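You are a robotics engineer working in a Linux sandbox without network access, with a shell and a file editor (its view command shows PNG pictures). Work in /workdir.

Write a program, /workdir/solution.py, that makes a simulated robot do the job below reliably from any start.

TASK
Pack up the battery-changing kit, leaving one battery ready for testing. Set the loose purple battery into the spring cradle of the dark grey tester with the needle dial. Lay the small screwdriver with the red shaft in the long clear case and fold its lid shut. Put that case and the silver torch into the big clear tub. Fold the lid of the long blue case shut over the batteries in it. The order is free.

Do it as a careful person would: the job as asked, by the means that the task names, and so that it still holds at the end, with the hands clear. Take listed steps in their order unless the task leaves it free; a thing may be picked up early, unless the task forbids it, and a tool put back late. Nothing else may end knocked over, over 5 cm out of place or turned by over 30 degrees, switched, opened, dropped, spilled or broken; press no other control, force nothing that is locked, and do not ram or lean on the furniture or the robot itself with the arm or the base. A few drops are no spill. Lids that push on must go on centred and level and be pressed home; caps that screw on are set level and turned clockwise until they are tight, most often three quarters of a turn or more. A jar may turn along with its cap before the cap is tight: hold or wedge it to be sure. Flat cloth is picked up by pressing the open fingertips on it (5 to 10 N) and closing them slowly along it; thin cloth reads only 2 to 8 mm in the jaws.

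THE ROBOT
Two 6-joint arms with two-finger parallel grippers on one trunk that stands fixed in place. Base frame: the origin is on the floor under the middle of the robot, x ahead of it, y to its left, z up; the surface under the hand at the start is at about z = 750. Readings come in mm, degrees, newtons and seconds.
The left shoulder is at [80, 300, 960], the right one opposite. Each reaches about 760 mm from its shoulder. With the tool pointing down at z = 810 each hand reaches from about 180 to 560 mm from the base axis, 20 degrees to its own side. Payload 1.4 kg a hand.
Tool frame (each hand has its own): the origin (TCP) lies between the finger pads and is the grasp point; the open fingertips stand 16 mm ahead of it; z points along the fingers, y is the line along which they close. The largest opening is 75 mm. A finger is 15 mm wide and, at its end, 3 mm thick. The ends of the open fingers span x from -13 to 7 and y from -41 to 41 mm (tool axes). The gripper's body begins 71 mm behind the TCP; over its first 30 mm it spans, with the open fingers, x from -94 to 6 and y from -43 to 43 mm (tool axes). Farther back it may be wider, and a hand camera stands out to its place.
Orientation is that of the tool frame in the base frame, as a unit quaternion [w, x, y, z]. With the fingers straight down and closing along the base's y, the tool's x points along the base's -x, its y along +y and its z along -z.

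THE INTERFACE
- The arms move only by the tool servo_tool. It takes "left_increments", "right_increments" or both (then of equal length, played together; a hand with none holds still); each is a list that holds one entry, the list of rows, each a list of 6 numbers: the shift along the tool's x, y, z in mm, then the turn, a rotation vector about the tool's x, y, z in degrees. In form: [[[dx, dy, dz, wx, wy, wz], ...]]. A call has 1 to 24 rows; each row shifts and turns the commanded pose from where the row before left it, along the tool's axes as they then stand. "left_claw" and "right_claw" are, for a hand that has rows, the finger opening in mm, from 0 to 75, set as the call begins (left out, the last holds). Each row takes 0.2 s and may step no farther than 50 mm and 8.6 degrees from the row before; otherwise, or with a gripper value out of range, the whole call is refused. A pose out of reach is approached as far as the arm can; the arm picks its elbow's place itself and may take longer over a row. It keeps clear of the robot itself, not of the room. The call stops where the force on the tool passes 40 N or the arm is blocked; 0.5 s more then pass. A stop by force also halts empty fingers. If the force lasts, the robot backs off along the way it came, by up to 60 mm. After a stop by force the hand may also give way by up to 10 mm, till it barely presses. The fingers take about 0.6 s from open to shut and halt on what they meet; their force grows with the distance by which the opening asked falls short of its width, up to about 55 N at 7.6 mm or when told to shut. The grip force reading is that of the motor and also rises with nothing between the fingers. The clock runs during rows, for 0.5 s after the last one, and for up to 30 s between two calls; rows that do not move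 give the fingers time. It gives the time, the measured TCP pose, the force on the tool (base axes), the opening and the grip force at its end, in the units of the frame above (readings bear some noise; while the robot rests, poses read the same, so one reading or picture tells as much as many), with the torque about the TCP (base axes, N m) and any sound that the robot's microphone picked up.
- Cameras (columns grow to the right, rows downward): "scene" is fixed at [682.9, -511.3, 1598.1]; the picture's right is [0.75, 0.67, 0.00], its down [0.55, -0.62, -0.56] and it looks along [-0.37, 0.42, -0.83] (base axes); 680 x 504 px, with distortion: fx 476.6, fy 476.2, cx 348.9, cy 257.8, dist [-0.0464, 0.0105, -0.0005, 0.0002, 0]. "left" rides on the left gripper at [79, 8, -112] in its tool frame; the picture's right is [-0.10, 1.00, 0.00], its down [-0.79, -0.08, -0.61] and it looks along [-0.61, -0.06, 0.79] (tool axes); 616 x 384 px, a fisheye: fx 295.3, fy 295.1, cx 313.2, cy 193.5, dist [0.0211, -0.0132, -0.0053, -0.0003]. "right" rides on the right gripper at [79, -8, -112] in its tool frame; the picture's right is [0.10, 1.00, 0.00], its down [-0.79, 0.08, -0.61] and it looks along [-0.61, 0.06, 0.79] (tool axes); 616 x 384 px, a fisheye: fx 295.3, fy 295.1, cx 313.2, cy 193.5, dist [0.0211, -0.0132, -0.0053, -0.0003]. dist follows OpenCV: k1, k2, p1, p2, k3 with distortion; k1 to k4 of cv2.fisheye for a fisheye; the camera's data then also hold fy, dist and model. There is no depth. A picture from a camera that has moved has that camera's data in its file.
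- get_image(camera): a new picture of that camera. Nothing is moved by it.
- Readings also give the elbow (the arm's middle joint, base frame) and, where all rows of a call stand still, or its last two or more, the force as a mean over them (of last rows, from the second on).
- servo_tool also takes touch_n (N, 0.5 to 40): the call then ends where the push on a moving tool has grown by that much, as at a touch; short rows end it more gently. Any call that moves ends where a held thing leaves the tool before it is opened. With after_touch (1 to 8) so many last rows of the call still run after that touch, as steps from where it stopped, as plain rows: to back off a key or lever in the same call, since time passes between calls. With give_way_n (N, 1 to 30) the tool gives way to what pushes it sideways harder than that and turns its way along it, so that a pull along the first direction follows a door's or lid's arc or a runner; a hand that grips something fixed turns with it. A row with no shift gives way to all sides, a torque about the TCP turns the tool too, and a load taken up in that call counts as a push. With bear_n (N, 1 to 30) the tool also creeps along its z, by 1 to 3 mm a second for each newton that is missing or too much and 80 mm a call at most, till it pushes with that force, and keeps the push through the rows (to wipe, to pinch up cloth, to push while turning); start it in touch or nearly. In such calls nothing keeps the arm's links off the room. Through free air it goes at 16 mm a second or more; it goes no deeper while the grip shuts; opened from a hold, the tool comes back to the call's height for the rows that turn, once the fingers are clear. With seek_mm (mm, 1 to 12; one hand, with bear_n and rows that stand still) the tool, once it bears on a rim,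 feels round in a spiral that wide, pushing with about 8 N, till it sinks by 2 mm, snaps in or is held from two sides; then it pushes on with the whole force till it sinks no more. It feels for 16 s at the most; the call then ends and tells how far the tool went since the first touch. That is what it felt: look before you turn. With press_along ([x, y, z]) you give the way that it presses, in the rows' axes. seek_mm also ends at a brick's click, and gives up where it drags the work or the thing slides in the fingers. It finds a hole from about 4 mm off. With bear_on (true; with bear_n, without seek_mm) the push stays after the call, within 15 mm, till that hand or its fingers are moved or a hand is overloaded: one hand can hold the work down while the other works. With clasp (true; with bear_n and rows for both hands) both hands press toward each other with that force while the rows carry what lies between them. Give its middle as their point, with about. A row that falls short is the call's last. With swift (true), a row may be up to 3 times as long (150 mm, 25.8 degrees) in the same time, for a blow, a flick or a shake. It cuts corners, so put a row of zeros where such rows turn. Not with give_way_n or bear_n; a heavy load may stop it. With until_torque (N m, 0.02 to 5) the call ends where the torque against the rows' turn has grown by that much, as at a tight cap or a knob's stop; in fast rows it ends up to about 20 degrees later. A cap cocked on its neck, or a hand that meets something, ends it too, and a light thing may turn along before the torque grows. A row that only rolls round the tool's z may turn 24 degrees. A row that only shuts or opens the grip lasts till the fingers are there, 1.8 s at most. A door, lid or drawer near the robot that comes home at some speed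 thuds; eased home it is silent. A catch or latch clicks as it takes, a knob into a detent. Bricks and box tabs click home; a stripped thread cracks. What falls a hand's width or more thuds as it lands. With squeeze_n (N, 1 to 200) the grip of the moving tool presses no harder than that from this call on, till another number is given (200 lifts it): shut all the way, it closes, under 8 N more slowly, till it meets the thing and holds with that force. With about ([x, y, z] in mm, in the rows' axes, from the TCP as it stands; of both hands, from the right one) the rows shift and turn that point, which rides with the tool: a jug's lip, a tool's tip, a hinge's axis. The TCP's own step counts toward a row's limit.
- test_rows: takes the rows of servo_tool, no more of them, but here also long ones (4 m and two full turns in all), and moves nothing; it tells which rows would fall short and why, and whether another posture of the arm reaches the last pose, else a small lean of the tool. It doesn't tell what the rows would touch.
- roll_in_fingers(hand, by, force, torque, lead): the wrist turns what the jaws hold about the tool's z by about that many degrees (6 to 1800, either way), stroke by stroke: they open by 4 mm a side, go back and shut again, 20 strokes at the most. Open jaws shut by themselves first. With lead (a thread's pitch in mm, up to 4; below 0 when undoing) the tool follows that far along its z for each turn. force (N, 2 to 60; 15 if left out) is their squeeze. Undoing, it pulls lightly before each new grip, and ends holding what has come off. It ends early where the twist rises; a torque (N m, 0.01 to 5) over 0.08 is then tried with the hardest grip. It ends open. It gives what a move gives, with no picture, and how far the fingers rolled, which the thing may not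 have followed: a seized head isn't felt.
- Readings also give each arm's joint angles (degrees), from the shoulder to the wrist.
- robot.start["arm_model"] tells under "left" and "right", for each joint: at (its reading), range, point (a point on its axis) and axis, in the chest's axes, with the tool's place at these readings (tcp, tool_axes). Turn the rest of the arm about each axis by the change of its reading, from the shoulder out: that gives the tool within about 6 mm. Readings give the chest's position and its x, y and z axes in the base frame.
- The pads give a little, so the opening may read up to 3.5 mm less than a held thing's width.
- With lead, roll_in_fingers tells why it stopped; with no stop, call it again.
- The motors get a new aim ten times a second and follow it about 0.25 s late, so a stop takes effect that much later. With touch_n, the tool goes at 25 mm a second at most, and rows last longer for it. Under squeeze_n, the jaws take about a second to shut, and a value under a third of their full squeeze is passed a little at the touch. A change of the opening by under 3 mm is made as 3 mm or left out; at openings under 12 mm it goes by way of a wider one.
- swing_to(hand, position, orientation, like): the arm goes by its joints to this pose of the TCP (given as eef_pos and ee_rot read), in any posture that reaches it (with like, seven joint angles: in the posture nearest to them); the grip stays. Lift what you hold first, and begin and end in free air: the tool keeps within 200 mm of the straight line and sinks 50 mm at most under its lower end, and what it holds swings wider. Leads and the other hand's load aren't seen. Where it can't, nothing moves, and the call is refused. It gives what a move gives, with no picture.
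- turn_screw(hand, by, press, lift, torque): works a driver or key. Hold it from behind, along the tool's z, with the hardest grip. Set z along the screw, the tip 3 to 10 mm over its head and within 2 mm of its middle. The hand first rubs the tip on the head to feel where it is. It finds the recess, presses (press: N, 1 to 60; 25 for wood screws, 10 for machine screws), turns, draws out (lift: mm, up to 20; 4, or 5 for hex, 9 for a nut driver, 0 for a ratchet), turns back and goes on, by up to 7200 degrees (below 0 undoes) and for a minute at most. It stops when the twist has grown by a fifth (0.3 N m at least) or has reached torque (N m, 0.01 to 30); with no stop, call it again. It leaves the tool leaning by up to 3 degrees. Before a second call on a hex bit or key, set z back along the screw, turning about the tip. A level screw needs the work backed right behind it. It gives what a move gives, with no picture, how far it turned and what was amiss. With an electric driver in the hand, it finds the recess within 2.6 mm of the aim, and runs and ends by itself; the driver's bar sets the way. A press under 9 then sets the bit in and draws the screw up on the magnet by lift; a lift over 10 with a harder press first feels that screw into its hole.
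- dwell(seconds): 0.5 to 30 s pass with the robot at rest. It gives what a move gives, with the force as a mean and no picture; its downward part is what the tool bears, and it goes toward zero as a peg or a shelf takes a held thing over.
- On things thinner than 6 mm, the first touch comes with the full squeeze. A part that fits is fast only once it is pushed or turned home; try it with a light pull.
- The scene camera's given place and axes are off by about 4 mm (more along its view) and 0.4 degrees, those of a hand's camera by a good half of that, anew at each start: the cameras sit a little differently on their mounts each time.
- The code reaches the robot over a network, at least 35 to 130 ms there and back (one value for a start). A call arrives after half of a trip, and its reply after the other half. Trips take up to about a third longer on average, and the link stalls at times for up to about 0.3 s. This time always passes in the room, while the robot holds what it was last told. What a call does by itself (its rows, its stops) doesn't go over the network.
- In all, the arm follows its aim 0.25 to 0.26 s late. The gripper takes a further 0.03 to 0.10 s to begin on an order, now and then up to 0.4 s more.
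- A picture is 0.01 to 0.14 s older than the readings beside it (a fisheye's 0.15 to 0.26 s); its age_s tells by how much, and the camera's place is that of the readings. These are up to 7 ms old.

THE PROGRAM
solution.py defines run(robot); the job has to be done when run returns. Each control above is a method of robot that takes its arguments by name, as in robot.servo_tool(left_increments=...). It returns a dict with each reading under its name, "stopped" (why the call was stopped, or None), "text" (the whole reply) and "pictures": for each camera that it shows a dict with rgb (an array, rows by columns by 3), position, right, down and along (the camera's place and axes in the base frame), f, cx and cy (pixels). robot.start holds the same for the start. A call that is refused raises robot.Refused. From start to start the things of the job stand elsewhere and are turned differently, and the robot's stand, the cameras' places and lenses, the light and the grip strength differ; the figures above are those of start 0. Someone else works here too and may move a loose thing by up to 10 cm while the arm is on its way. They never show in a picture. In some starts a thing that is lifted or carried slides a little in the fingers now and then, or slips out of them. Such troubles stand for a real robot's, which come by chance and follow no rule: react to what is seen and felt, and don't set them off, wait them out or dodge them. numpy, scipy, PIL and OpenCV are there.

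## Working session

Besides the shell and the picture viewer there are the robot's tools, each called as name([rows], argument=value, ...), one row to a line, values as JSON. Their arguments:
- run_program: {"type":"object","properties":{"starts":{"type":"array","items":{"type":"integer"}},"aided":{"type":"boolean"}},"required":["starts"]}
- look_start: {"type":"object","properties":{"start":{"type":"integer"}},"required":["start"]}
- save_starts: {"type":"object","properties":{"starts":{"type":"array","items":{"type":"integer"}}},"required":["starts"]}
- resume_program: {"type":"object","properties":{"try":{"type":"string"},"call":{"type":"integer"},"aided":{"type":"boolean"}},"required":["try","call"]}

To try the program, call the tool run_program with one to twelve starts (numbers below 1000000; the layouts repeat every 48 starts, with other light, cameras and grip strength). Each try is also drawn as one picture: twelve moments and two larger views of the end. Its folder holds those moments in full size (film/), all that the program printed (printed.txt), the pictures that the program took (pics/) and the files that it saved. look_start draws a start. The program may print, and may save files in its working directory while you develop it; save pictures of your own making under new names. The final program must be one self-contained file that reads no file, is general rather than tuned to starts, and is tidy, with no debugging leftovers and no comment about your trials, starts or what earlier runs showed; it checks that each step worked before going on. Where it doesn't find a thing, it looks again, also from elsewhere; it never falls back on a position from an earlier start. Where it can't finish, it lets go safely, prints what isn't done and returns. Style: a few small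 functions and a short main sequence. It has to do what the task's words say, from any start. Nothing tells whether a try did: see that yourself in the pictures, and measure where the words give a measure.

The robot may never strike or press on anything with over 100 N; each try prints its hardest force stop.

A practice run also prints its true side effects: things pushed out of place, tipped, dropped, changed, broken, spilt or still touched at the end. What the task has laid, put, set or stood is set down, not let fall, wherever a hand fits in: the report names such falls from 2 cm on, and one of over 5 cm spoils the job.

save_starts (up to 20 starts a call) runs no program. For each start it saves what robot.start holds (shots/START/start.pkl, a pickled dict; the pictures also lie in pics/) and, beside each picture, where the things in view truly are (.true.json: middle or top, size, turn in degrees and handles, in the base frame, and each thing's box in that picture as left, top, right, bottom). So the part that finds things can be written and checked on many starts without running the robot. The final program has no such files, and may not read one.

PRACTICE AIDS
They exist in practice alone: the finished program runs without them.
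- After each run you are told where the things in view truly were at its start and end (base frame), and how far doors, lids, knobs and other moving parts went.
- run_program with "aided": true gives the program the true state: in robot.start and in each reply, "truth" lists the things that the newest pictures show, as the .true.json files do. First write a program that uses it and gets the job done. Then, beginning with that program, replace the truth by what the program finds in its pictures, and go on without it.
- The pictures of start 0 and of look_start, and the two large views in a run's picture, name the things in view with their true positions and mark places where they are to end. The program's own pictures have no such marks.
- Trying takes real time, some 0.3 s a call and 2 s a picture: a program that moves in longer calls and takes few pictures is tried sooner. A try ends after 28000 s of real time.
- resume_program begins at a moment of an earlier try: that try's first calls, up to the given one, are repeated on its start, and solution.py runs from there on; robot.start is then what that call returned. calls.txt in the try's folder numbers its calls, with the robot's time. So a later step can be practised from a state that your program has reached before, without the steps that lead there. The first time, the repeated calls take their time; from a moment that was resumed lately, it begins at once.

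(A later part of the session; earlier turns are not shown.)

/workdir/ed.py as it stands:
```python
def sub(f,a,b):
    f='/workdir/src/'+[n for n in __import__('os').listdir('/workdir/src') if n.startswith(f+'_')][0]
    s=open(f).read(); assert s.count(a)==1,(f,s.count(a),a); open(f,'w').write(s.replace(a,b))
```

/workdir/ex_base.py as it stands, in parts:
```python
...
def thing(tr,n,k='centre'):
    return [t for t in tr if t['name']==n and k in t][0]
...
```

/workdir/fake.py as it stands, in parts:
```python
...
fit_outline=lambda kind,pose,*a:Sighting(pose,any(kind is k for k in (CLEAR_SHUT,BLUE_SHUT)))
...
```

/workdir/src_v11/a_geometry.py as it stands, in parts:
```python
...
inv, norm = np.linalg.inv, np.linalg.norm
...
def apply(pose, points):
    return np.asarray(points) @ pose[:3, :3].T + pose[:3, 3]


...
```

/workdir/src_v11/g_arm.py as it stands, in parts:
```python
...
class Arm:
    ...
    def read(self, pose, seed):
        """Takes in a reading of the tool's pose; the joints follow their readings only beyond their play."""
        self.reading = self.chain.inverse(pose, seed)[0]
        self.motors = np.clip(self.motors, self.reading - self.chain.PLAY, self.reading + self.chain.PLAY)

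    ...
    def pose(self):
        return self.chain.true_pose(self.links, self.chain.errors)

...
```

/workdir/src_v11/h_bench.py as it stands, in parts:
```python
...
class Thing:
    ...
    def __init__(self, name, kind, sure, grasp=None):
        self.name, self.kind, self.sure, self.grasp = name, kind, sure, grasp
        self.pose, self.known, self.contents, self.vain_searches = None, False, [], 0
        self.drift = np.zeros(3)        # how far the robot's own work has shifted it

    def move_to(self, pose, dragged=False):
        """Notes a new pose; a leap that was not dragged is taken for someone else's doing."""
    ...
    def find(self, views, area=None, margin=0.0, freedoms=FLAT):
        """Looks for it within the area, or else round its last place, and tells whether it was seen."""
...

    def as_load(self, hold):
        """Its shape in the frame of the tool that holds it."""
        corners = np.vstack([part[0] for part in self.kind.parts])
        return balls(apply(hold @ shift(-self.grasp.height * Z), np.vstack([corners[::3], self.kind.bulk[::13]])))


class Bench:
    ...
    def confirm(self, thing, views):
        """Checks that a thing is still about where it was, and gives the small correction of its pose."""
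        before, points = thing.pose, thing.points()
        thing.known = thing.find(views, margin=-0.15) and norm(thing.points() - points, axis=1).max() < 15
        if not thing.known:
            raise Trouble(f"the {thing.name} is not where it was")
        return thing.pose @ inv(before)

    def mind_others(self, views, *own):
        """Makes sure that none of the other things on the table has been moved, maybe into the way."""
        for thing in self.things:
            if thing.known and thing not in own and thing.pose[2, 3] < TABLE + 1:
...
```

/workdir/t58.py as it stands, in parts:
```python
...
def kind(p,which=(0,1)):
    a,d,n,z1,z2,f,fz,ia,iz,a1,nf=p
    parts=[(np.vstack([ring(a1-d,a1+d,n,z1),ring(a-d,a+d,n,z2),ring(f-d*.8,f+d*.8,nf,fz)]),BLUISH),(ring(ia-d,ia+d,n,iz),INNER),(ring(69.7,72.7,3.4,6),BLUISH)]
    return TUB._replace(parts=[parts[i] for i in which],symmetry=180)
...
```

```bash
cd /workdir && cat src/i_carry.py
```

```text
# ---------------------------------------------------------------- planning to pick and place

BUDGET = 45
VIA_TABLE = Route(9)        # stands for laying a thing down somewhere else first


class Plan(NamedTuple):
    """A hold is the pose, in the tool's frame, of the line along which a thing is gripped."""
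    cost: float
    arm: Arm
    hold: np.ndarray
    route: Route


class Detour(NamedTuple):
    cost: float
    plan: Plan
    pose: np.ndarray


class Spots(NamedTuple):
    """Where a thing may be laid: (cost, pose) pairs, the height of the floor there, and the room round it.

    sequel is a pose that the thing is to be brought to from there, rolls are the (cost, angle)
    pairs by which the hand has to lean sideways, and it has to grip behind the station.
    """
    poses: list
    floor: float
    room: Room
    sequel: np.ndarray = None
    rolls: tuple = ()
    station: float = np.inf


def both_ways(values):
    return np.unique([sign * value for value in values for sign in (1, -1)])


def holds(grasp):
    """The ways to hold a thing, as (cost, hold) pairs."""
    for x, flip, pitch in itertools.product(grasp.stations, (0, 180), both_ways((0, 11, 22, 32, 42))):
        hold = shift(grasp.depth * Z) @ inv(shift(x * X) @ turn(pitch * Y) @ turn(flip * Z) @ DOWN)
        covered = apply(inv(hold), [[5, 0, 16], [6, 0, 0], [-5, 0, 16], [-20, 0, 1]])[:, 0]
        if not grasp.keep_off or min(covered * np.sign(x)) > grasp.keep_off:
            yield abs(abs(x) - abs(grasp.stations[0])) / 20 + (pitch / 20) ** 2, hold


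def tools_at(thing, poses, hold, rolls):
    """The tool's poses with the held thing at each of the poses and the hand leaning sideways by each roll."""
    leans = np.array([shift(thing.grasp.height * Z) @ turn(roll * X) @ inv(hold) for roll in rolls])
    return (np.array(poses)[:, None] @ leans).reshape(-1, 4, 4)


def pick_route(arm, thing, pose, hold, room, budget):
    rolls = both_ways(thing.grasp.rolls)
    wanted = tools_at(thing, [pose], hold, rolls)
    goals = raised(wanted, hand_shape(thing.grasp.width + 2), pose[2, 3] + 1)
    shallow = (goals - wanted)[:, 2, 3] / abs(apply(inv(hold), [[5, 0, 16], [-5, 0, 16]])[:, 2].min())
    costs = np.where(shallow < 0.65, 5 * (rolls / rolls.max()) ** 2 + 12 * shallow ** 2, np.inf)
    return best_route(arm.chain, costs, goals, hand_shape(thing.grasp.opening), room, budget)


def place_route(arm, thing, hold, spots, budget):
    if apply(inv(hold), thing.grasp.depth * Z)[0] > spots.station:
        return None
    hand, load = hand_shape(thing.grasp.release), thing.as_load(hold)
    ease, most = (25, 43) if max(thing.grasp.rolls) > 15 else (13, 27)
    leans = spots.rolls or [((roll / ease) ** 2, roll) for roll in (0, 10, 19, 27, 35, 43) if roll <= most]
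    roll_costs, rolls = zip(*{(cost, sign * roll) for cost, roll in leans for sign in (1, -1)})
    costs, poses = zip(*spots.poses)
    costs = np.add.outer(costs, roll_costs).ravel()
    goals = raised(tools_at(thing, poses, hold, rolls), np.vstack([hand, load]), spots.floor)
    if spots.sequel is not None:
        ends = tools_at(thing, [spots.sequel], hold, rolls)
        costs = costs + np.where(arm.chain.may_reach(shift(-8 * arm.inward(ends[0])) @ ends),
                                 spots.room.crowding(ends, hand[hand[:, 2] < -5]), np.inf)
    brushing = load + 0.1 * (load.mean(0) - load)
    return best_route(arm.chain, costs, goals, np.vstack([hand, brushing]), spots.room, budget, balls(load[:, :3], 2))


def plan_carry(bench, thing, spots, budget=BUDGET, detour=VIA_TABLE):
    """The best arm, hold and way to pick a thing up so that it can be laid on one of the spots."""
    room = bench.room(thing)

    def rate(option, budget):
        arm, hold = option
        pick = pick_route(arm, thing, thing.pose, hold, room, budget) or detour
        place = pick and place_route(arm, thing, hold, spots, budget - pick.cost)
        return place and Plan(pick.cost + place.cost, arm, hold, pick)

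    return cheapest([(cost, (arm, hold)) for arm in bench.arms for cost, hold in holds(thing.grasp)], rate, budget)


def plan_pick(bench, thing, pose, room):
    """The best arm, hold and way to get the jaws round a thing at a pose."""
    def rate(option, budget):
        route = pick_route(option[0], thing, pose, option[1], room, budget)
        return route and Plan(route.cost, *option, route)

    plan = cheapest([(2 * cost, (arm, hold)) for arm in bench.arms for cost, hold in holds(thing.grasp)], rate, 2 * BUDGET)
    if not plan:
        raise Trouble(f"neither hand reaches the {thing.name}")
    return plan


def table_spots(bench, thing, arm, hold):
    """For each way that a thing may point, the nearest free places on the table where an arm can have it with a hold."""
    room, (edge, _), shape, spots = bench.room(thing), bench.area[0], balls(thing.kind.bulk[::7], 10), []
    for yaw in range(0, 360, 20):
        poses = np.array([flat_pose(*where) for where in lattice(edge + np.arange(60, 400, 40), np.arange(-400, 410, 40), [yaw])])
        costs = room.crowding(poses, shape) + [norm(difference(pose, thing.pose) / [150, 150, 150, 90, 90, 90]) for pose in poses]
        costs[~arm.chain.may_reach(shift(-25 * arm.inward(thing.pose)) @ tools_at(thing, poses, hold, [0]))] = np.inf
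        spots += [(costs[i], poses[i]) for i in np.argsort(costs)[:8]]
    return Spots(spots, TABLE, room)


def plan_detour(bench, thing, plan):
    """A plan to lay a thing where the plan's arm can take it with the plan's hold, and that spot."""
    spots = table_spots(bench, thing, plan.arm, plan.hold)

    def rate(pose, budget):
        pick = pick_route(plan.arm, thing, pose, plan.hold, spots.room, budget)
        first = pick and plan_carry(bench, thing, spots._replace(poses=[(0, pose)]), budget - pick.cost, None)
        return first and Detour(first.cost + pick.cost, first, pose)

    return cheapest(spots.poses, rate, BUDGET)


def can_carry(bench, thing, spots):
    plan = plan_carry(bench, thing, spots)
    return plan and (plan.route.goal is not None or plan_detour(bench, thing, plan))


# ---------------------------------------------------------------- picking and placing

SQUEEZE = 30
FOLDED = 143        # the elbow's angle from which the arm is too stiff to rest a fingertip on the table


def approach(bench, arm, thing, route, close_look=True, claw=None):
    """Goes down a route till just short of its goal, looking at the thing that it leads to; gives the corrected goal."""
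    bench.use(arm)
    arm.swing(arm.chain.motors_for(route.top)[0], claw=None if arm.held else 75)
    arm.anchor()
    views = [bench.look(arm), bench.overlook()]
    bench.mind_others(views, thing, arm.held)
    change = bench.confirm(thing, views) if thing else np.eye(4)
    if claw is not None:
        arm.set_jaws(claw)
    arm.way_out = [route.top]
    arm.chain.tried.append(route.goal)
    arm.slide(change @ route.near, rest=2)
    if thing and close_look:
        change = bench.confirm(thing, [bench.look(arm), bench.overlook()]) @ change
    arm.way_out = [change @ route.near, route.top]
    arm.settle(change @ route.near, tolerance=2)
    return change @ route.goal


def pick(bench, thing, plan):
    arm, grasp = plan.arm, thing.grasp
    goal = approach(bench, arm, thing, plan.route, claw=grasp.opening)
    if arm.motors[2] > FOLDED:
        goal = raised(goal, hand_shape(grasp.opening), thing.pose[2, 3] + 2.5)
    arm.slide(goal, pace=8)
    if arm.settle(goal) > 5:
        raise Trouble(f"the jaws do not get round the {thing.name}")
    if lowest(goal, hand_shape(grasp.opening)) < thing.pose[2, 3]:
        arm.press(shift(-2 * Z) @ goal, -2 * Z)     # the lower fingertip has to follow the table to get under the thing
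    else:
        arm.relax()
    arm.send([arm.aim], claw=0, squeeze_n=SQUEEZE)
    if not grasp.width - 5 < arm.gap < grasp.width + 3:
        arm.set_jaws(grasp.opening)
        thing.known = False
        raise Trouble(f"the jaws missed the {thing.name}")
    line = inv(arm.pose) @ thing.pose @ shift(grasp.height * Z)
    along, across = unit(line[:3, 0] * [1, 0, 1]), np.sign(line[1, 1]) * Y
    centred = line[:3, 3] - line[:3, 1] * line[1, 3] / line[1, 1]
    arm.take(thing, frame([along, across, np.cross(along, across)], centred))
    arm.way_out = [shift(20 * Z) @ arm.pose] + arm.way_out[1:]


def let_go(arm, base):
    """Opens the jaws as far as there is room for them, and notes where the thing now lies."""
    thing, line = arm.held, arm.pose @ arm.hold
    arm.take(None)
    thing.lay(line, base)
    arm.set_jaws(thing.grasp.release)
    if arm.gap < thing.grasp.release - 2:
        arm.set_jaws(arm.gap)


def lower(arm, goal):
    """Tells whether the load got to its floor; if it has tipped in the fingers, a light grip lets it swing back level."""
    arm.follow(between(arm.pose, goal, 8))
    if arm.settle(goal, tolerance=2, tries=2) > 5:
        arm.set_jaws(0, squeeze_n=6)
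        if arm.settle(goal, tolerance=3) > 12:
            arm.set_jaws(0, squeeze_n=SQUEEZE)
            return False
    return True


def bring(bench, arm, spots, target):
    """Carries the load till just short of one of the spots, and gives the tool's pose there."""
    route = place_route(arm, arm.held, arm.hold, spots, np.inf)
    if not route:
        raise Trouble(f"there is no way to lay the {arm.held.name} down as it is held")
    return approach(bench, arm, target, route)


def put_down(bench, arm, spots, target=None):
    thing = arm.held
    if not lower(arm, bring(bench, arm, spots, target)):
        for other in target.contents if target else []:
            other.known = False
        raise Trouble(f"something is in the way of the {thing.name}")
    let_go(arm, spots.floor)
    arm.withdraw(rest=2)
    view = bench.look(arm)
    thing.known = (thing.find_in_place([view]) or (thing is bench.torch and gleams(view, thing.pose))
                   or thing.find([view], margin=-0.15))
    if not thing.known:
        raise Trouble(f"the {thing.name} is not to be seen where it was laid")


def put_back(bench):
    """Lays whatever is in a hand back on the table."""
    for arm in bench.arms:
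        if arm.held:
            spots = table_spots(bench, arm.held, arm, arm.hold)
            spots.poses.append((0, flat_pose(*arm.held.pose[:2, 3], heading(arm.held.pose[:3, 0]))))
            put_down(bench, arm, spots)


def take_up(bench, thing, spots):
    """Gets a thing into a hand that can lay it on one of the spots, and gives that hand's arm."""
    for arm in bench.arms:
        if arm.held is thing and place_route(arm, thing, arm.hold, spots, np.inf):
            return arm
    put_back(bench)
    bench.locate(thing)
    plan = plan_carry(bench, thing, spots)
    if plan and plan.route.goal is None:
        detour = plan_detour(bench, thing, plan)
        if detour:
            pick(bench, thing, detour.plan)
            put_down(bench, detour.plan.arm, Spots([(0, detour.pose)], TABLE, bench.room(thing)))
        plan = plan_carry(bench, thing, spots, detour=None)
    if not plan:
        raise Trouble(f"neither hand can take the {thing.name} to its place")
    pick(bench, thing, plan)
    return plan.arm
```

```bash
cd /workdir && cat src/j_steps.py src/k_main.py
```

```text
# ---------------------------------------------------------------- the steps of the job

CASE_FLOOR, TUB_FLOOR, CRADLE_FLOOR = TABLE + 4, TABLE + 7, TABLE + 10
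PLATE, SEAT = 25, 17        # in the tester's frame: the x of the plus contact and the z of a seated battery's axis
TILT = 18                   # of the battery as its plus end goes in
ASTRIDE = Grasp((0,), 7, 21, 9, 9, 9, (0, 10, 19, 27, 35, 43))      # the fingertips on the battery's shoulders


def either_end(pose):
    return [pose, pose @ turn(180 * Z)]


def stow(bench, thing, holder, half_size, choose_spots):
    """Lays a thing into a holder of the given half length and width, unless it lies there already."""
    def inside():
        return np.all(abs(apply(inv(holder.pose), thing.points())[:, :2]) < half_size)

    bench.locate(holder, thing)
    if not inside():
        spots = choose_spots(bench)
        put_down(bench, take_up(bench, thing, spots), spots, holder)
    if not inside():
        raise Trouble(f"the {thing.name} does not lie in the {holder.name}")
    holder.contents.append(thing)


def screwdriver_spots(bench):
    poses = [(cost, pose) for cost, y in ((0, -8), (0.7, -14)) for pose in either_end(bench.clear_case.pose @ shift([0, y, 4]))]
    return Spots(poses, CASE_FLOOR, bench.room(bench.screwdriver))


def stow_screwdriver(bench):
    stow(bench, bench.screwdriver, bench.clear_case, (106, 34), screwdriver_spots)
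    bench.things.remove(bench.screwdriver)


class Stroke(NamedTuple):
    """A route to behind an open lid, and the poses that lead from there down onto the shut lid."""
    cost: float
    arm: Arm
    route: Route
    arc: np.ndarray


def plan_stroke(bench, case, size):
    _, width, height = size
    tips = np.array([apply(case.pose @ hinge(width, height, angle), [0, 13 - width / 2, height + 10])
                     for angle in np.linspace(120, 0, 13)])
    hand, room, others = hand_shape(0), bench.room(), bench.room(case)

    def rate(option, budget):
        arm, yaw, lean = option
        bearing = heading(tips[6] - arm.chain.points[0])
        arc = np.array([shift(tip) for tip in tips - tips[6]]) @ leaning(arm.chain, tips[6], bearing + yaw, lean) @ shift(-15 * Z)
        cost = max(arm.chain.reach(pose)[1] for pose in arc[4::4]) + others.crowding(arc, hand).max()
        route = route_to(arm.chain, arc[0], hand, room, budget - cost) if cost < budget else None
        return route and Stroke(cost + route.cost, arm, route, arc)

    return cheapest([((lean / 15) ** 2 + abs(yaw) / 100, (arm, yaw, lean)) for arm in bench.arms
                     for yaw in both_ways((0, 35, 70, 100)) for lean in (0, 10, 20, 30, 40)], rate, BUDGET)


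def shut_lid(bench, case, size, shut):
    bench.locate(case)
    stroke = plan_stroke(bench, case, size)
    if not stroke:
        raise Trouble(f"neither hand can get behind the lid of the {case.name}")
    arm = stroke.arm
    arc = approach(bench, arm, case, stroke.route, close_look=False, claw=0) @ inv(stroke.arc[0]) @ stroke.arc
    arm.slide(arc[0], pace=12)
    arm.way_out = [raised(arc[-1], hand_shape(0), FREE_AIR)]
    arm.follow(arc[1:])
    latched = "click" in arm.reply["text"] or any(
        arm.press(shift(-4 * Z) @ arc[-1], -force * Z) < 1 or "click" in arm.reply["text"] for force in (4, 8, 12))
    arm.way_out = [shift(30 * Z) @ arc[-1], stroke.route.top]
    arm.withdraw(rest=2)
    arm.set_jaws(75)
    views = [bench.look(arm), bench.overlook()]
    case.kind = max(case.kind, shut, key=lambda kind: fit_outline(kind, case.pose, views).agreement)
    case.known = case.find(views[:1])
    if case.kind is not shut or not latched:
        raise Trouble(f"the lid of the {case.name} is not shut")


def shut_clear_case(bench):
    shut_lid(bench, bench.clear_case, CLEAR_SIZE, CLEAR_SHUT)


def shut_blue_case(bench):
    shut_lid(bench, bench.blue_case, BLUE_SIZE, BLUE_SHUT)


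RIM = Grasp((0,), 108, 0, 14, 40, 40, (0, 6, 12))


def drag_tub(bench, move):
    """Slides the tub over the table by its rim."""
    tub, rim = bench.tub, Thing("tub", TUB, 0, RIM)
    put_back(bench)
    side = min((tub.pose @ turn(angle * Z) for angle in range(0, 360, 90)), key=lambda side: side[0, 1])
    plan = plan_pick(bench, rim, side @ shift([0, 109, 0]) @ turn(-10 * X), bench.room())
    arm, goal = plan.arm, approach(bench, plan.arm, tub, plan.route, close_look=False, claw=RIM.opening)
    arm.slide(goal, pace=8)
    arm.settle(goal)
    arm.set_jaws(0, squeeze_n=15)
    arm.way_out = [shift(move) @ pose for pose in arm.way_out]
    try:
        arm.slide(shift(move) @ goal, pace=6, rest=2)
    finally:
        arm.set_jaws(RIM.opening)
        tub.move_to(arm.pose @ inv(goal) @ tub.pose, dragged=True)
        tub.lay(tub.pose, TABLE)
        tub.known = False
    bench.locate(tub)


def reach_tub(bench, plan):
    """Gives the outcome of plan(); if there is none, first slides the tub nearer, or else out of the way."""
    tub, here, outcome = bench.tub, bench.tub.pose, plan()
    room, shape = bench.room(tub, *tub.contents), balls(tub.kind.bulk, 4)
    arm = min(bench.arms, key=lambda arm: norm(arm.chain.points[0] - here[:3, 3]))
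    for length, angle in itertools.product((30, 55, 80, 105), (0, 25, -25, 50, -50, 180, 120, -120)):
        move = apply(turn(angle * Z), length * arm.inward(here))
        if not outcome and room.clearance(between(here, shift(move) @ here, 15), shape).min() > 0:
            tub.move_to(shift(0.8 * move) @ here)
            helps = plan()
            tub.move_to(here)
            if helps:
                drag_tub(bench, move)
                outcome = plan()
                break
    if not outcome:
        raise Trouble("neither hand reaches into the tub")
    return outcome


def return_tub(bench):
    if norm(bench.tub.drift) > 35:
        drag_tub(bench, -bench.tub.drift)


def case_spots(bench, side):
    poses = [(cost, pose) for cost, y in ((0, -12), (3, -24))
             for pose in either_end(bench.tub.pose @ turn(side * Z) @ shift([0, y, 7]))]
    return Spots(poses, TUB_FLOOR, bench.room(bench.clear_case))


def side_of(tub, pose):
    """The turn of the tub's frame in which a thing with the given pose lies along x and toward -y."""
    lengthwise = 90 * round(heading((inv(tub.pose) @ pose)[:3, 0]) / 90)
    return min((lengthwise, lengthwise + 180), key=lambda side: apply(inv(tub.pose @ turn(side * Z)), pose[:3, 3])[1])


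def torch_spots(bench, case_pose):
    """Places on the tub's floor beside a case that has the given pose."""
    case, tub, side = bench.clear_case, bench.tub, side_of(bench.tub, case_pose)
    poses = [(abs(x) / 30, pose) for x in (-14, 0, 14) for y in (44, 54, 64)
             for pose in either_end(tub.pose @ turn(side * Z) @ shift([x, y, 7]))]
    others = [thing.points() for thing in bench.things if thing not in (case, bench.torch) and thing.known]
    return Spots(poses, TUB_FLOOR, Room(others + [apply(case_pose, case.kind.bulk)]))


class Side(NamedTuple):
    cost: float
    angle: float


def choose_case_spots(bench):
    """The case's places on that side of the tub which also leaves a good way in for the torch."""
    def rate(side, budget):
        spots = case_spots(bench, side)
        first = plan_carry(bench, bench.clear_case, spots, budget)
        second = first and plan_carry(bench, bench.torch, torch_spots(bench, spots.poses[0][1]), budget - first.cost)
        return second and Side(first.cost + second.cost, side)

    if bench.torch in bench.tub.contents:
        side = side_of(bench.tub, bench.torch.pose) + 180
        reach_tub(bench, lambda: can_carry(bench, bench.clear_case, case_spots(bench, side)))
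    else:
        bench.locate(bench.torch)
        side = reach_tub(bench, lambda: cheapest([(0, 90), (0, 270), (3, 0), (3, 180)], rate, 1.4 * BUDGET)).angle
    return case_spots(bench, side)


def choose_torch_spots(bench):
    reach_tub(bench, lambda: can_carry(bench, bench.torch, torch_spots(bench, bench.clear_case.pose)))
    return torch_spots(bench, bench.clear_case.pose)


def stow_case(bench):
    stow(bench, bench.clear_case, bench.tub, (125, 125), choose_case_spots)


def stow_torch(bench):
    stow(bench, bench.torch, bench.tub, (125, 125), choose_torch_spots)


def in_cradle(tester, x, z, tilt, y=0.0):
    """The battery's pose with the middle of its plus end at x, y and z and its minus end raised by tilt."""
    return tester.pose @ shift([x, y, z]) @ turn(tilt * Y) @ shift([-25, 0, -7])


def off_seat(bench):
    """How far the battery's minus and plus ends are from their seats, along the tester's axes."""
    ends = apply(inv(bench.tester.pose) @ bench.battery.pose, [[-25, 0, 7], [25, 0, 7]])
    return ends - [[PLATE - 50, 0, SEAT], [PLATE, 0, SEAT]]


def between_contacts(bench):
    return np.all(abs(off_seat(bench)) < [[4, 6, 13], [4, 6, 10]])


def past_spring(bench):
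    return between_contacts(bench) and off_seat(bench)[0, 2] < 8


def on_cradle(bench):
    return np.all(abs(off_seat(bench)) < 18) and not any(arm.held is bench.battery for arm in bench.arms)


def rises_freely(bench, arm, move):
    """Lifts the hand a little out of the cradle and tells whether the tester stayed; if not, goes back down."""
    start, before = arm.pose, bench.look(arm)
    arm.slide(shift(move) @ start, pace=3, rest=5)
    if not came_along(apply(bench.tester.pose, block((-50, -22, 20), (50, 18, 20), 1)), before, bench.look(arm)):
        return True
    arm.slide(start, pace=3, rest=5)
    return False


def slip_out(bench, arm):
    """Lets go of the battery and draws the fingers out gently, as one of them may stick between it and a rail."""
    if arm.held:
        let_go(arm, CRADLE_FLOOR + 2)
    elif arm.gap > bench.battery.grasp.width - 3:       # the battery has forced its way between the fingertips
        arm.set_jaws(bench.battery.grasp.release)
    arm.send(6 * [arm.aim])
    fingers = arm.pose[:3, 2]
    for steep in (0.5, 0, 1.5, 0):
        if rises_freely(bench, arm, 18 * unit(steep * Z - fingers)):
            break
    arm.way_out[0] = shift(15 * unit(Z - fingers)) @ arm.pose
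    arm.withdraw()


def meet_plate(bench, arm, grip):
    """Slides the battery along the cradle till it nudges the plate; gives the grip, corrected if it has slid in the fingers."""
    tester = bench.tester
    for lift in (2, 3.5, 3.5, 2, 2):
        before = tester.pose
        arm.slide(in_cradle(tester, PLATE + 2, SEAT + lift, TILT) @ grip, pace=3, rest=2)
        bench.confirm(tester, [bench.look(arm)])
        touched = apply(inv(before), tester.pose[:3, 3])[0] > 0.8
        beyond = apply(inv(tester.pose) @ arm.pose @ inv(grip), [25, 0, 7])[0] - PLATE
        if touched and abs(beyond) < 2:
            return grip
        if touched or beyond > 1:
            grip = shift(beyond * X) @ grip
    raise Trouble("the battery does not get to the plate")


def insert_battery(bench):
    """Sets the battery's plus end against the cradle's plate and levels it, which pushes the spring back."""
    battery, tester = bench.battery, bench.tester
    if norm(tester.drift) > 38:
        raise Trouble("another try would push the tester out of its place")
    entry = PLATE - 6, SEAT + 3, TILT
    spots = Spots([(0, in_cradle(tester, *entry))], CRADLE_FLOOR, bench.room(battery),
                  in_cradle(tester, PLATE + 6, SEAT + 2, 3), ((0, 42), (2, 36)), station=-6)
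    arm = take_up(bench, battery, spots)
    goal = bring(bench, arm, spots, tester)
    grip = inv(in_cradle(tester, *entry)) @ goal
    arm.slide(shift(7 * Z) @ goal, pace=8)
    arm.settle(shift(7 * Z) @ goal)
    arm.slide(goal, pace=3)
    arm.settle(goal, tolerance=2, tries=2)
    grip = meet_plate(bench, arm, grip)
    push = apply(tester.pose, [0.15, 0.15 * np.sign(goal[:3, 2] @ tester.pose[:3, 1]), -1]) - tester.pose[:3, 3]
    levelling = [in_cradle(tester, PLATE + 1, SEAT, tilt) @ grip for tilt in (TILT, TILT, 16, 14, 12, 10, 8, 7)]
    arm.follow(levelling, forces=[force * push for force in (1, 2, 3, 4, 5, 6, 6, 6)], rest=2)
    for _ in range(4):
        if arm.pose[2, 3] > levelling[-1][2, 3] - 1.5:
            arm.send(3 * [arm.aim + arm.chain.strain(arm.motors, 2 * push)])
    slip_out(bench, arm)


def free_battery(bench):
    """Lays a battery that lies askew in the cradle back on the table, unless the spring has hold of it."""
    battery = bench.battery
    plan = plan_pick(bench, battery, battery.pose, bench.room(battery))
    pick(bench, battery, plan)
    if rises_freely(bench, plan.arm, 16 * Z):
        put_back(bench)
    else:
        slip_out(bench, plan.arm)


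def plan_press(bench):
    """The best arm and route to bring the fingertips astride the battery in its seat."""
    seat = in_cradle(bench.tester, PLATE, SEAT, 0)
    return plan_pick(bench, Thing("cradle", BATTERY, 0, ASTRIDE), seat, bench.room(bench.battery))


def inspect_cradle(bench):
    """Finds the battery in pictures from two sides, which tell its height too."""
    tester, battery, plan, views = bench.tester, bench.battery, plan_press(bench), []
    arm, top = plan.arm, plan.route.top
    bench.use(arm)
    for distance in (130, 0):
        arm.swing(arm.chain.motors_for(shift(distance * arm.inward(top)) @ top)[0], claw=75)
        views.append(bench.look(arm))
    tester.known, battery.known = tester.find(views), battery.find(views, freedoms=LOOSE)
    if not (tester.known and battery.known):
        raise Trouble("the battery is not to be seen in the tester")
    if between_contacts(bench):
        at_plate = shift(-off_seat(bench)[1, 0] * tester.pose[:3, 0]) @ battery.pose
        battery.pose = fit_outline(BATTERY, at_plate, views, LOOSE[1:], (5, 3, 3, 3)).pose


def press_battery(bench):
    """Presses the battery down with the fingertips astride it, nearer to its higher end; tells whether it felt seated."""
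    plan, tester = plan_press(bench), bench.tester
    arm = plan.arm
    minus, plus = off_seat(bench)
    _, y, z = (minus + plus) / 2
    goal = approach(bench, arm, tester, plan.route, claw=ASTRIDE.opening)
    along, across = tester.pose[:3, 0], tester.pose[:3, 1]
    goal = shift(np.clip(1.5 * (plus[2] - minus[2]), -10, 10) * along + np.clip(y, -1.5, 1.5) * across) @ goal
    fingers = unit(goal[:3, 2] - along * (along @ goal[:3, 2]))
    astride = shift((y - np.clip(y, -1.5, 1.5)) * across + z * Z) @ goal
    arm.slide(shift(-10 * fingers) @ astride, pace=8)
    arm.settle(shift(-10 * fingers) @ astride)
    arm.slide(astride, pace=4)
    above = arm.press(goal, 8 * unit(fingers / 2 - Z))
    arm.relax()
    slip_out(bench, arm)
    return -8 < above < 0


def load_battery(bench):
    battery, tester = bench.battery, bench.tester
    bench.locate(tester, battery)
    if on_cradle(bench) and not past_spring(bench):
        free_battery(bench)
    if not on_cradle(bench):
        insert_battery(bench)
    allowed = 1.0
    for _ in range(4):
        inspect_cradle(bench)
        heights = off_seat(bench)[:, 2]
        if not past_spring(bench):
            break
        if heights.mean() < allowed and heights.max() < allowed + 2.2:
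            return
        allowed += 1.7 if press_battery(bench) else 0.4     # the pictures alone hardly tell the last millimetres
    raise Trouble("the battery does not sit in the cradle")
# ---------------------------------------------------------------- the job

JOB = {     # each step with its words and the step that it has to wait for
    Bench.survey: ("find the things", None),
    shut_blue_case: ("shut the blue case", Bench.survey),
    stow_screwdriver: ("lay the screwdriver in the clear case", Bench.survey),
    shut_clear_case: ("shut the clear case", stow_screwdriver),
    load_battery: ("set the battery into the tester", Bench.survey),
    stow_case: ("put the clear case into the tub", shut_clear_case),
    stow_torch: ("put the torch into the tub", Bench.survey),
    return_tub: ("push the tub back to its place", Bench.survey),
}


def attempt(bench, step, tries=4):
    """Takes a step, beginning it anew after trouble, at last with empty hands; tells whether it got done."""
    for failures in range(tries):
        try:
            if failures > 1:
                put_back(bench)
            step(bench)
            return True
        except Exception as trouble:
            print(f"{step.__name__}: {trouble}")
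    return False


def run(robot):
    bench, done = Bench(robot), {None}
    for step in 2 * list(JOB):
        if step not in done and JOB[step][1] in done:
            if attempt(bench, step):
                done.add(step)
            else:
                attempt(bench, put_back)
    attempt(bench, Bench.stand_clear)
    for step in JOB:
        if step not in done:
            print("Not done:", JOB[step][0])
```

```bash
cd /workdir && cat fake.py; cat par.sh; cat build.py; ls
```

```text
# a kinematic stand-in for the robot with perfect perception, to shake out code errors and plans
exec(open("dev.py").read())
class Fake:
    class Refused(Exception): pass
    def __init__(s,n):
        s.start=start(n); s.k={h:Chain(s.start,h) for h in ('left','right')}; s.q={h:k.home.copy() for h,k in s.k.items()}; s.gap={h:75 for h in s.k}; s.t=0; s.calls=0; s.bench=None
    def servo_tool(s,**k):
        r={'stopped':None,'text':''}; s.calls+=1
        for h,c in s.k.items():
            if h+'_increments' in k:
                rows=k[h+'_increments'][0]; assert 1<=len(rows)<=24; s.t+=0.2*len(rows)+0.6; p=c.forward(s.q[h])[0]
                for row in rows:
                    assert norm(row[:3])<=50 and norm(row[3:])<=8.6
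                    p=p@step_pose(np.array(row)); s.q[h],miss=c.inverse(p,s.q[h])
                    if miss>3: print('   short',h,round(miss),s.q[h])
                if h+'_claw' in k:
                    s.gap[h]=k[h+'_claw']
                    if 'squeeze_n' in k: s.gap[h]=s.width
            p=c.forward(s.q[h])[0]; x=Rotation.from_matrix(p[:3,:3]).as_quat()
            r.update({h+'_eef_pos':p[:3,3],h+'_ee_rot':[x[3],*x[:3]],h+'_joint angles':np.insert(s.q[h],2,0),h+'_finger_gap':s.gap[h],h+'_contact_force':[0,0,0],h+'_gripper_force':0})
        r['t']=s.t; return r
    def swing_to(s,hand,position,orientation,like): return s.servo_tool()
Arm.FRICTION=Arm.FRICTION*0; Chain.PLAY=Chain.PLAY*0
Bench.look=Bench.overlook=lambda s,arm=None:None
say=lambda *a:0
fit_outline=lambda kind,pose,*a:Sighting(pose,any(kind is k for k in (CLEAR_SHUT,BLUE_SHUT)))
_press=Arm.press
Arm.press=lambda s,p,f:min(_press(s,p,f*0),-4)
Chain.strain=lambda s,q,f:0*q
Thing.find=lambda s,*a,**k:True
Bench.mind_others=lambda *a:None
came_along=lambda *a:False
Thing.find_in_place=lambda *a:True
_pb=press_battery
def press_battery(b): _pb(b); b.battery.pose=in_cradle(b.tester,PLATE,SEAT,0)
def meet_plate(b,arm,grip): arm.slide(in_cradle(b.tester,PLATE,SEAT+1.5,TILT)@grip); return grip
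_pick=pick
def pick(bench,thing,plan): bench.robot.width=thing.grasp.width; PICKS.append('%s:%s'%(thing.name[:5],plan.arm.side[0])); _pick(bench,thing,plan)
_drag=drag_tub
def drag_tub(b,m): b.robot.width=14; PICKS.append('DRAG%d'%norm(m)); _drag(b,m)
Bench.seek=lambda s,t:setattr(t,'known',True) or True
_ap=approach
def approach(b,arm,thing,route,*a,**k): PICKS.append('%.0f'%route.cost); return _ap(b,arm,thing,route,*a,**k)
if __name__=='__main__':
  for n in (range(int(sys.argv[1]),48,2) if len(sys.argv)==2 else map(int,sys.argv[2:])):
    r=Fake(n); b=Bench(r); T=truth(n); PICKS=[]; t=time.time()
    for th,nm in zip(b.things,('small screwdriver','torch','doubtful battery','clear case','blue case','tester cradle','clear plastic tub')): th.pose=truepose(T[nm]); th.known=True
    for a in b.arms: a.chain.errors[16]=-1
    e=b.tester.pose[0,3]-369; b.area=(e,-720),(e+600,620)
    for a in b.arms:
        for l in [*b.LOOKOUTS,b.PARKED]: a.swing(l)
    t0=r.t; ok=[attempt(b,st,1) for st in (list(JOB)[1:] if not __import__("os").environ.get("TF") else [shut_blue_case,stow_screwdriver,shut_clear_case,stow_torch,stow_case,return_tub])]
    print(n,'ok' if all(ok) else ok,' '.join(PICKS),'sim %.0f+%.0f calls %d cpu %.1f'%(t0,r.t-t0,r.calls,time.time()-t),flush=True)
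export OMP_NUM_THREADS=1 OPENBLAS_NUM_THREADS=1
timeout 550 python3 $1 0 > o1.txt 2>&1 & timeout 550 python3 $1 1 > o2.txt 2>&1; wait; cat o1.txt o2.txt > o.txt; grep -v " ok " o.txt | tail -25 | cut -c1-${W:-200}; grep -c " ok " o.txt
import glob,sys
parts=[open(f).read().strip('\n') for f in sorted(glob.glob('/workdir/src/[a-y]_*.py'))]
s='\n\n\n'.join(parts)+'\n'
if sys.argv[1:]!=['final']:
    s+='\n\nDEV = %s\n'%(sys.argv[1] if sys.argv[1:] else '{}')+open('/workdir/src/z_dev.py').read()
    for f in sys.argv[2:]: s+='\n'+open(f).read()
open('/workdir/solution.py','w').write(s); compile(s,'solution.py','exec'); print(s.count('\n'),'lines')
ba.py
bat.pkl
bl.sh
boxcal.py
build.py
ctx.sh
d1.txt
d2.txt
dev.py
e1.py
e10.py
e11.py
e12.py
e13.py
e14.py
e15.py
e16.py
e17.py
e2.py
e3.py
e4.py
e5.py
e6.py
e7.py
e8.py
e9.py
ed.py
ex1.py
ex10.py
ex2.py
ex3.py
ex4.py
ex5.py
ex6.py
ex7.py
ex8.py
ex9.py
ex_base.py
exp.py
f86_battery.txt
f86_blue_case.txt
f86_clear_case.txt
f86_screwdriver.txt
f86_tester.txt
fake.py
final_v1.py
final_v2.py
fit2.py
fitk.py
geo.py
kin.py
lg.sh
m132.py
mont.py
o.txt
o1.txt
o2.txt
o82_base.txt
o88_4.txt
o88_base.txt
o88_none.txt
o_before.txt
orth.py
p005_0.pkl
p005_12.pkl
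p005_7.pkl
p006.pkl
p1.py
par.sh
pics
r92_0.pkl
r92_1.pkl
reba.py
replay.py
runs
seed.txt
shapefit.py
shots
solution.py
src
src_v1
src_v10
src_v11
src_v2
src_v3
src_v4
src_v5
src_v6
src_v7
src_v8
src_v9
start0
sum82.py
t1.py
t10.py
t11.py
t12.py
t13.py
t14.py
t15.py
t16.py
t17.py
t18.py
t19.py
t2.py
t20.py
t21.py
t22.py
t3.py
t30.py
t31.py
t32.py
t33.py
t34.py
t35.py
t36.py
t37.py
t38.py
t39.py
t4.py
t40.py
t41.py
t42.py
t43.py
t44.py
t45.py
t46.py
t47.py
t48.py
t5.py
t50.py
t51.py
t52.py
t53.py
t54.py
t55.py
t56.py
t57.py
t58.py
t59.py
t6.py
t60.py
t61.py
t62.py
t63.py
t64.py
t65.py
t66.py
t67.py
t68.py
t69.py
t7.py
t70.py
t71.py
t72.py
t73.py
t74.py
t75.py
t76.py
t77.py
t78.py
t79.py
t8.py
t80.py
t81.py
t82.py
t83.py
t84.py
t85.py
t86.py
t87.py
t88.py
t89.py
t9.py
t90.py
t91.py
t92.py
torch.pkl
tr.py
tubfit.pkl
tubfit2.pkl
v
v117.png
var1.py
var2.py
```

```bash
cd /workdir && cat > t93.py <<'EOF'
exec(open('ed.py').read())
sub('h','''        self.drift = np.zeros(3)        # how far the robot's own work has shifted it
''','''        self.drift = np.zeros(3)        # how far the robot's own work has shifted it
        self.doubted = None             # the pose at which it was last missed
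''')
sub('h','''    def as_load(self, hold):''','''    def near(self, pose):
        return pose is not None and norm(self.points() - apply(pose, self.kind.bulk), axis=1).max() < 15

    def as_load(self, hold):''')
sub('h','''        """Checks that a thing is still about where it was, and gives the small correction of its pose."""
        before, points = thing.pose, thing.points()
        thing.known = thing.find(views, margin=-0.15) and norm(thing.points() - points, axis=1).max() < 15
        if not thing.known:
            raise''','''        """Checks that a thing is still about where it was, and gives the small correction of its pose.

        It counts as merely hidden if the little that shows of it fits, or if it was missed here before and found again.
        """
        before, glimpse = thing.pose, fit_outline(thing.kind, thing.pose, views)
        hidden = (glimpse.agreement < thing.sure - 0.15 and glimpse.share > 0.7) or thing.near(thing.doubted)
        thing.known = (thing.find(views, margin=0 if hidden else -0.15) or hidden) and thing.near(before)
        if not thing.known:
            thing.doubted = before
            raise''')
sub('i','''for other in target.contents if target else []:''','''for other in [target, *target.contents] if target else []:''')
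EOF
python3 t93.py && cat src/z_dev.py | head -120 && python3 build.py "dict(states=1)" && bash par.sh fake.py
```

```text
# ---- dev hooks
import pickle, time, traceback, os
np.set_printoptions(precision=1, suppress=True, linewidth=220)
LOG, SHOTS, CALLS = open("log.txt", "w"), [], [0]
_print = print
def say(*a): _print(*a, file=LOG, flush=True)
def print(*a): _print(*a); say("!!", *a)
def short(p): return "(%.1f %.1f %.1f)" % tuple(p[:3, 3])
class Spy:
    def __init__(s, robot): s.r, s.start, s.Refused, s.truth, s.t = robot, robot.start, robot.Refused, None, 0
    def __getattr__(s, n):
        def f(**k):
            r = getattr(s.r, n)(**k); CALLS[0] += 1; s.truth = r.get("truth", s.truth); s.t = r.get("t", s.t); return r
        return f
def wrap(owner, name, after):
    d = owner if isinstance(owner, dict) else None
    old = d[name] if d is not None else getattr(owner, name)
    def new(*a, **k):
        t = time.process_time(); r = old(*a, **k); after(r, time.process_time() - t, *a, **k); return r
    new.__name__ = name
    if d is not None: d[name] = new
    else: setattr(owner, name, new)
def watch(truth):
    return ["%s %s" % (t["name"][:9], "%s y%s ft%s" % (t["centre"], t["yaw"], t["foot_top_z"]) if "foot_top_z" in t else t["now"] if "now" in t else "%s y%s" % (t.get("top"), t.get("yaw")))
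            for t in truth or [] if t["name"] in DEV.get("watch", [])]
LAST = {}
def changes(truth):
    out = []
    for i, t in enumerate(truth or []):
        if t["name"] == "new battery" or "duster" in t["name"]: continue
        now = (t["now"],) if "now" in t else (*t.get("centre", t.get("top")), t.get("yaw", 0))
        key = t["name"], "now" in t, "centre" in t
        if key == ("clear case", False, False): continue
        if key in LAST and np.abs(np.subtract(now, LAST[key])).max() > (0.25 if "now" in t else 1.1):
            out.append("%s>%s%s" % (t["name"].replace("doubtful ", "").replace("small ", "").replace("clear plastic ", "").replace("clear case", "case").replace(" cradle", "")[:12], ",".join("%g" % a for a in now), "/%g" % np.ptp(t["foot_top_z"]) if "foot_top_z" in t else ""))
        elif key in LAST: continue
        LAST[key] = now
    return out
TRUE = {"screwdriver": ("small screwdriver", 7), "torch": ("torch", 22), "battery": ("doubtful battery", 7), "clear case": ("clear case", 9.5)}
def in_hand(s, truth):
    if not s.held: return []
    name, z = TRUE[s.held.name]
    t = [t for t in truth or [] if t["name"] == name and "centre" in t]
    if not t: return []
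    mine = s.pose @ s.hold @ shift((z - s.held.grasp.height) * Z); t = t[0]
    return ["inhand %s yaw %.0f span %.0f/%.0f" % (apply(inv(mine), t["centre"]), (t["yaw"] - heading(mine[:3, 0]) + 90) % 180 - 90, np.ptp(t["foot_top_z"]), np.ptp(apply(mine, s.held.kind.bulk)[:, 2]))]
_note = Arm.note
def note(s, reply):
    _note(s, reply)
    if hasattr(s, "aim"):
        extra = [l for l in reply["text"].splitlines() if not l.startswith(("left_", "right_", "t:", "chest", "truth")) and l.strip() and "joints allow" not in l]
        extra += changes(reply.get("truth")) + in_hand(s, reply.get("truth"))
        p = s.pose
        say("  #%d t%.1f %s" % (CALLS[0], reply["t"], s.side[0]), short(p), "z", p[:3, 2] * 100, "F", np.array(reply[s.side + "_contact_force"]), "gap", s.gap, reply[s.side + "_gripper_force"], " | ".join(extra)[:300])
Arm.note = note
wrap(Arm, "press", lambda r, t, s, goal, force: say("   pressed", force, difference(s.pose, goal)))
wrap(Arm, "settle", lambda r, t, s, goal, **k: say("   settled", difference(s.pose, goal), "lag", (s.aim - s.motors).round(2)))
def _shot(v, t, b, arm=None):
    SHOTS.append(dict(view=v, call=CALLS[0], side=arm and arm.side, truth=b.robot.truth, gap=arm and arm.gap, held=arm and arm.held and arm.held.name, hold=arm and arm.hold,
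                      things={x.name: x.pose for x in b.things}))
    for old in SHOTS[:-1]: freeze(old, keep=True)
def freeze(d, keep=False):
    v = d.get("view")
    if v is not None:
        d.update(lens=v.lens, pose=v.pose, links=v.links, own=v.own_error, errors=v.chain and v.chain.errors.copy())
        if not keep or v.grain is not None or len(SHOTS) > 12: d.pop("view")
wrap(Bench, "picture", _shot)
wrap(Bench, "overlook", lambda v, t, b: say("   scene %d" % (len(SHOTS) - 1)))
wrap(Bench, "look", lambda v, t, b, arm=None: say("   look %d (#%d) own" % (len(SHOTS) - 1, CALLS[0]), v.own_error.round(2).tolist(), "matches", sum(len(m) for k, m in b.calibration.matches.items() if v in k), "%.1fs" % t, *changes(b.robot.truth)))
wrap(globals(), "search", lambda r, t, kind, views, area, base, hints=(), freedoms=None: say("   search", [n for n, k in globals().items() if k is kind][:1], short(r.pose), "yaw %.1f agree %.2f" % (heading(r.pose[:3, 0]), r.agreement), "moved", difference(r.pose, hints[0])[[0, 1, 5]] if len(hints) else "", "%.1fs" % t))
def _true_off(b):
    T={t["name"]:t for t in b.robot.truth or []}
    if "doubtful battery" not in T or "tester cradle" not in T: return ""
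    c=T["tester cradle"]; t=T["doubtful battery"]
    return "TRUE %s yaw %g span %g" % (apply(inv(flat_pose(*c["top"][:2],c["yaw"])),t["centre"])-[0,0,17], t["yaw"]-c["yaw"], np.ptp(t["foot_top_z"]))
wrap(globals(), "inspect_cradle", lambda r, t, b: say("   OFF", *off_seat(b), _true_off(b), "drift", b.tester.drift))
wrap(globals(), "meet_plate", lambda r, t, b, *a: say("   PLATE grip", short(inv(r)), "was", short(inv(a[1])), _true_off(b)))
wrap(globals(), "let_go", lambda r, t, arm, base: base > TABLE + 9 and say("   LET GO", _true_off(arm)))
wrap(globals(), "rises_freely", lambda r, t, *a: say("   FREE", r))
def _route(r): return "NONE" if not r else "cost %.1f" % r.cost + ("" if r.goal is None else " goal " + short(r.goal) + " x %s z %s" % (r.goal[:3, 0] * 100, r.goal[:3, 2] * 100))
_approach = approach
def approach(bench, arm, thing, route, *a, **k):
    say(" approach", arm.side, thing and thing.name, "holding", arm.held and arm.held.name, _route(route)); return _approach(bench, arm, thing, route, *a, **k)
def save_state(bench, name):
    robot = bench.robot; C = bench.calibration
    ix = {v: i for i, v in enumerate(C.views)}
    state = dict(call=CALLS[0], chains=[vars(a.chain) for a in bench.arms],
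                 arms=[dict(aim=a.aim, way_out=a.way_out, held=a.held and a.held.name, hold=a.hold) for a in bench.arms],
                 views=[(v.lens, v.chain and C.chains.index(v.chain), v.links, v.own_error, v.pose, np.packbits(v.clear > 0)) for v in C.views], n=len(C.survey),
                 matches={(ix[a], ix[b]): m for (a, b), m in C.matches.items()}, area=bench.area, drift={t.name: t.drift for t in bench.things}, contents=[t.name for t in bench.tub.contents], at_work=bench.at_work and bench.at_work.side,
                 things={t.name: (t.pose, t.known, [n for n, k in globals().items() if k is t.kind][0]) for t in bench.things})
    while os.path.exists("state_%s.pkl" % name): name += "_"
    pickle.dump(state, open("state_%s.pkl" % name, "wb")); say("== state", name, "at call", CALLS[0])
def load_state(robot, path):
    st = pickle.load(open(path, "rb")); CALLS[0] = st["call"]
    bench = Bench.__new__(Bench); _init = Chain.__init__
    chains = dict(zip(("left", "right"), st["chains"]))
    Chain.__init__ = lambda s, start, side: vars(s).update({"tried": [], **chains[side]})
    bench.__init__(robot); Chain.__init__ = _init
    bench.things = [t for t in bench.things if t.name in st["things"]]
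    for t in bench.things: t.pose, t.known, k = st["things"][t.name]; t.kind = globals()[k]; t.known = bool(t.known)
    for a, d in zip(bench.arms, st["arms"]):
        a.aim, a.way_out = d["aim"], d["way_out"]; a.take(next((t for t in bench.things if t.name == d["held"]), None), d["hold"])
    C = bench.calibration = Calibration.__new__(Calibration); C.chains = [a.chain for a in bench.arms]; C.views = []
    for lens, c, links, own, pose, clear in st["views"]:
        v = View(lens); v.chain, v.links, v.own_error, v.pose = None if c is None else C.chains[c], links, own, pose
        v.clear = np.uint8(np.unpackbits(clear)[:v.red.size].reshape(v.red.shape)); map_grain(v); C.views.append(v)
    C.survey = C.views[:st["n"]]; C.matches = {(C.views[i], C.views[j]): m for (i, j), m in st["matches"].items()}
    for t in bench.things: t.drift = st.get("drift", {}).get(t.name, t.drift)
    bench.tub.contents = [t for t in bench.things if t.name in st.get("contents", [])]
    bench.area = st["area"]; bench.at_work = next((a for a in bench.arms if a.side == st["at_work"]), None)
    return bench
_attempt = attempt
def attempt(bench, step, *a, **k):
    if DEV.get("states") and bench.calibration: save_state(bench, step.__name__)
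    say("==", step.__name__, "t", bench.robot.t, "call", CALLS[0]); return _attempt(bench, step, *a, **k)
_run = run
def run(robot):
    robot = Spy(robot)
    try:
1995 lines
48
```

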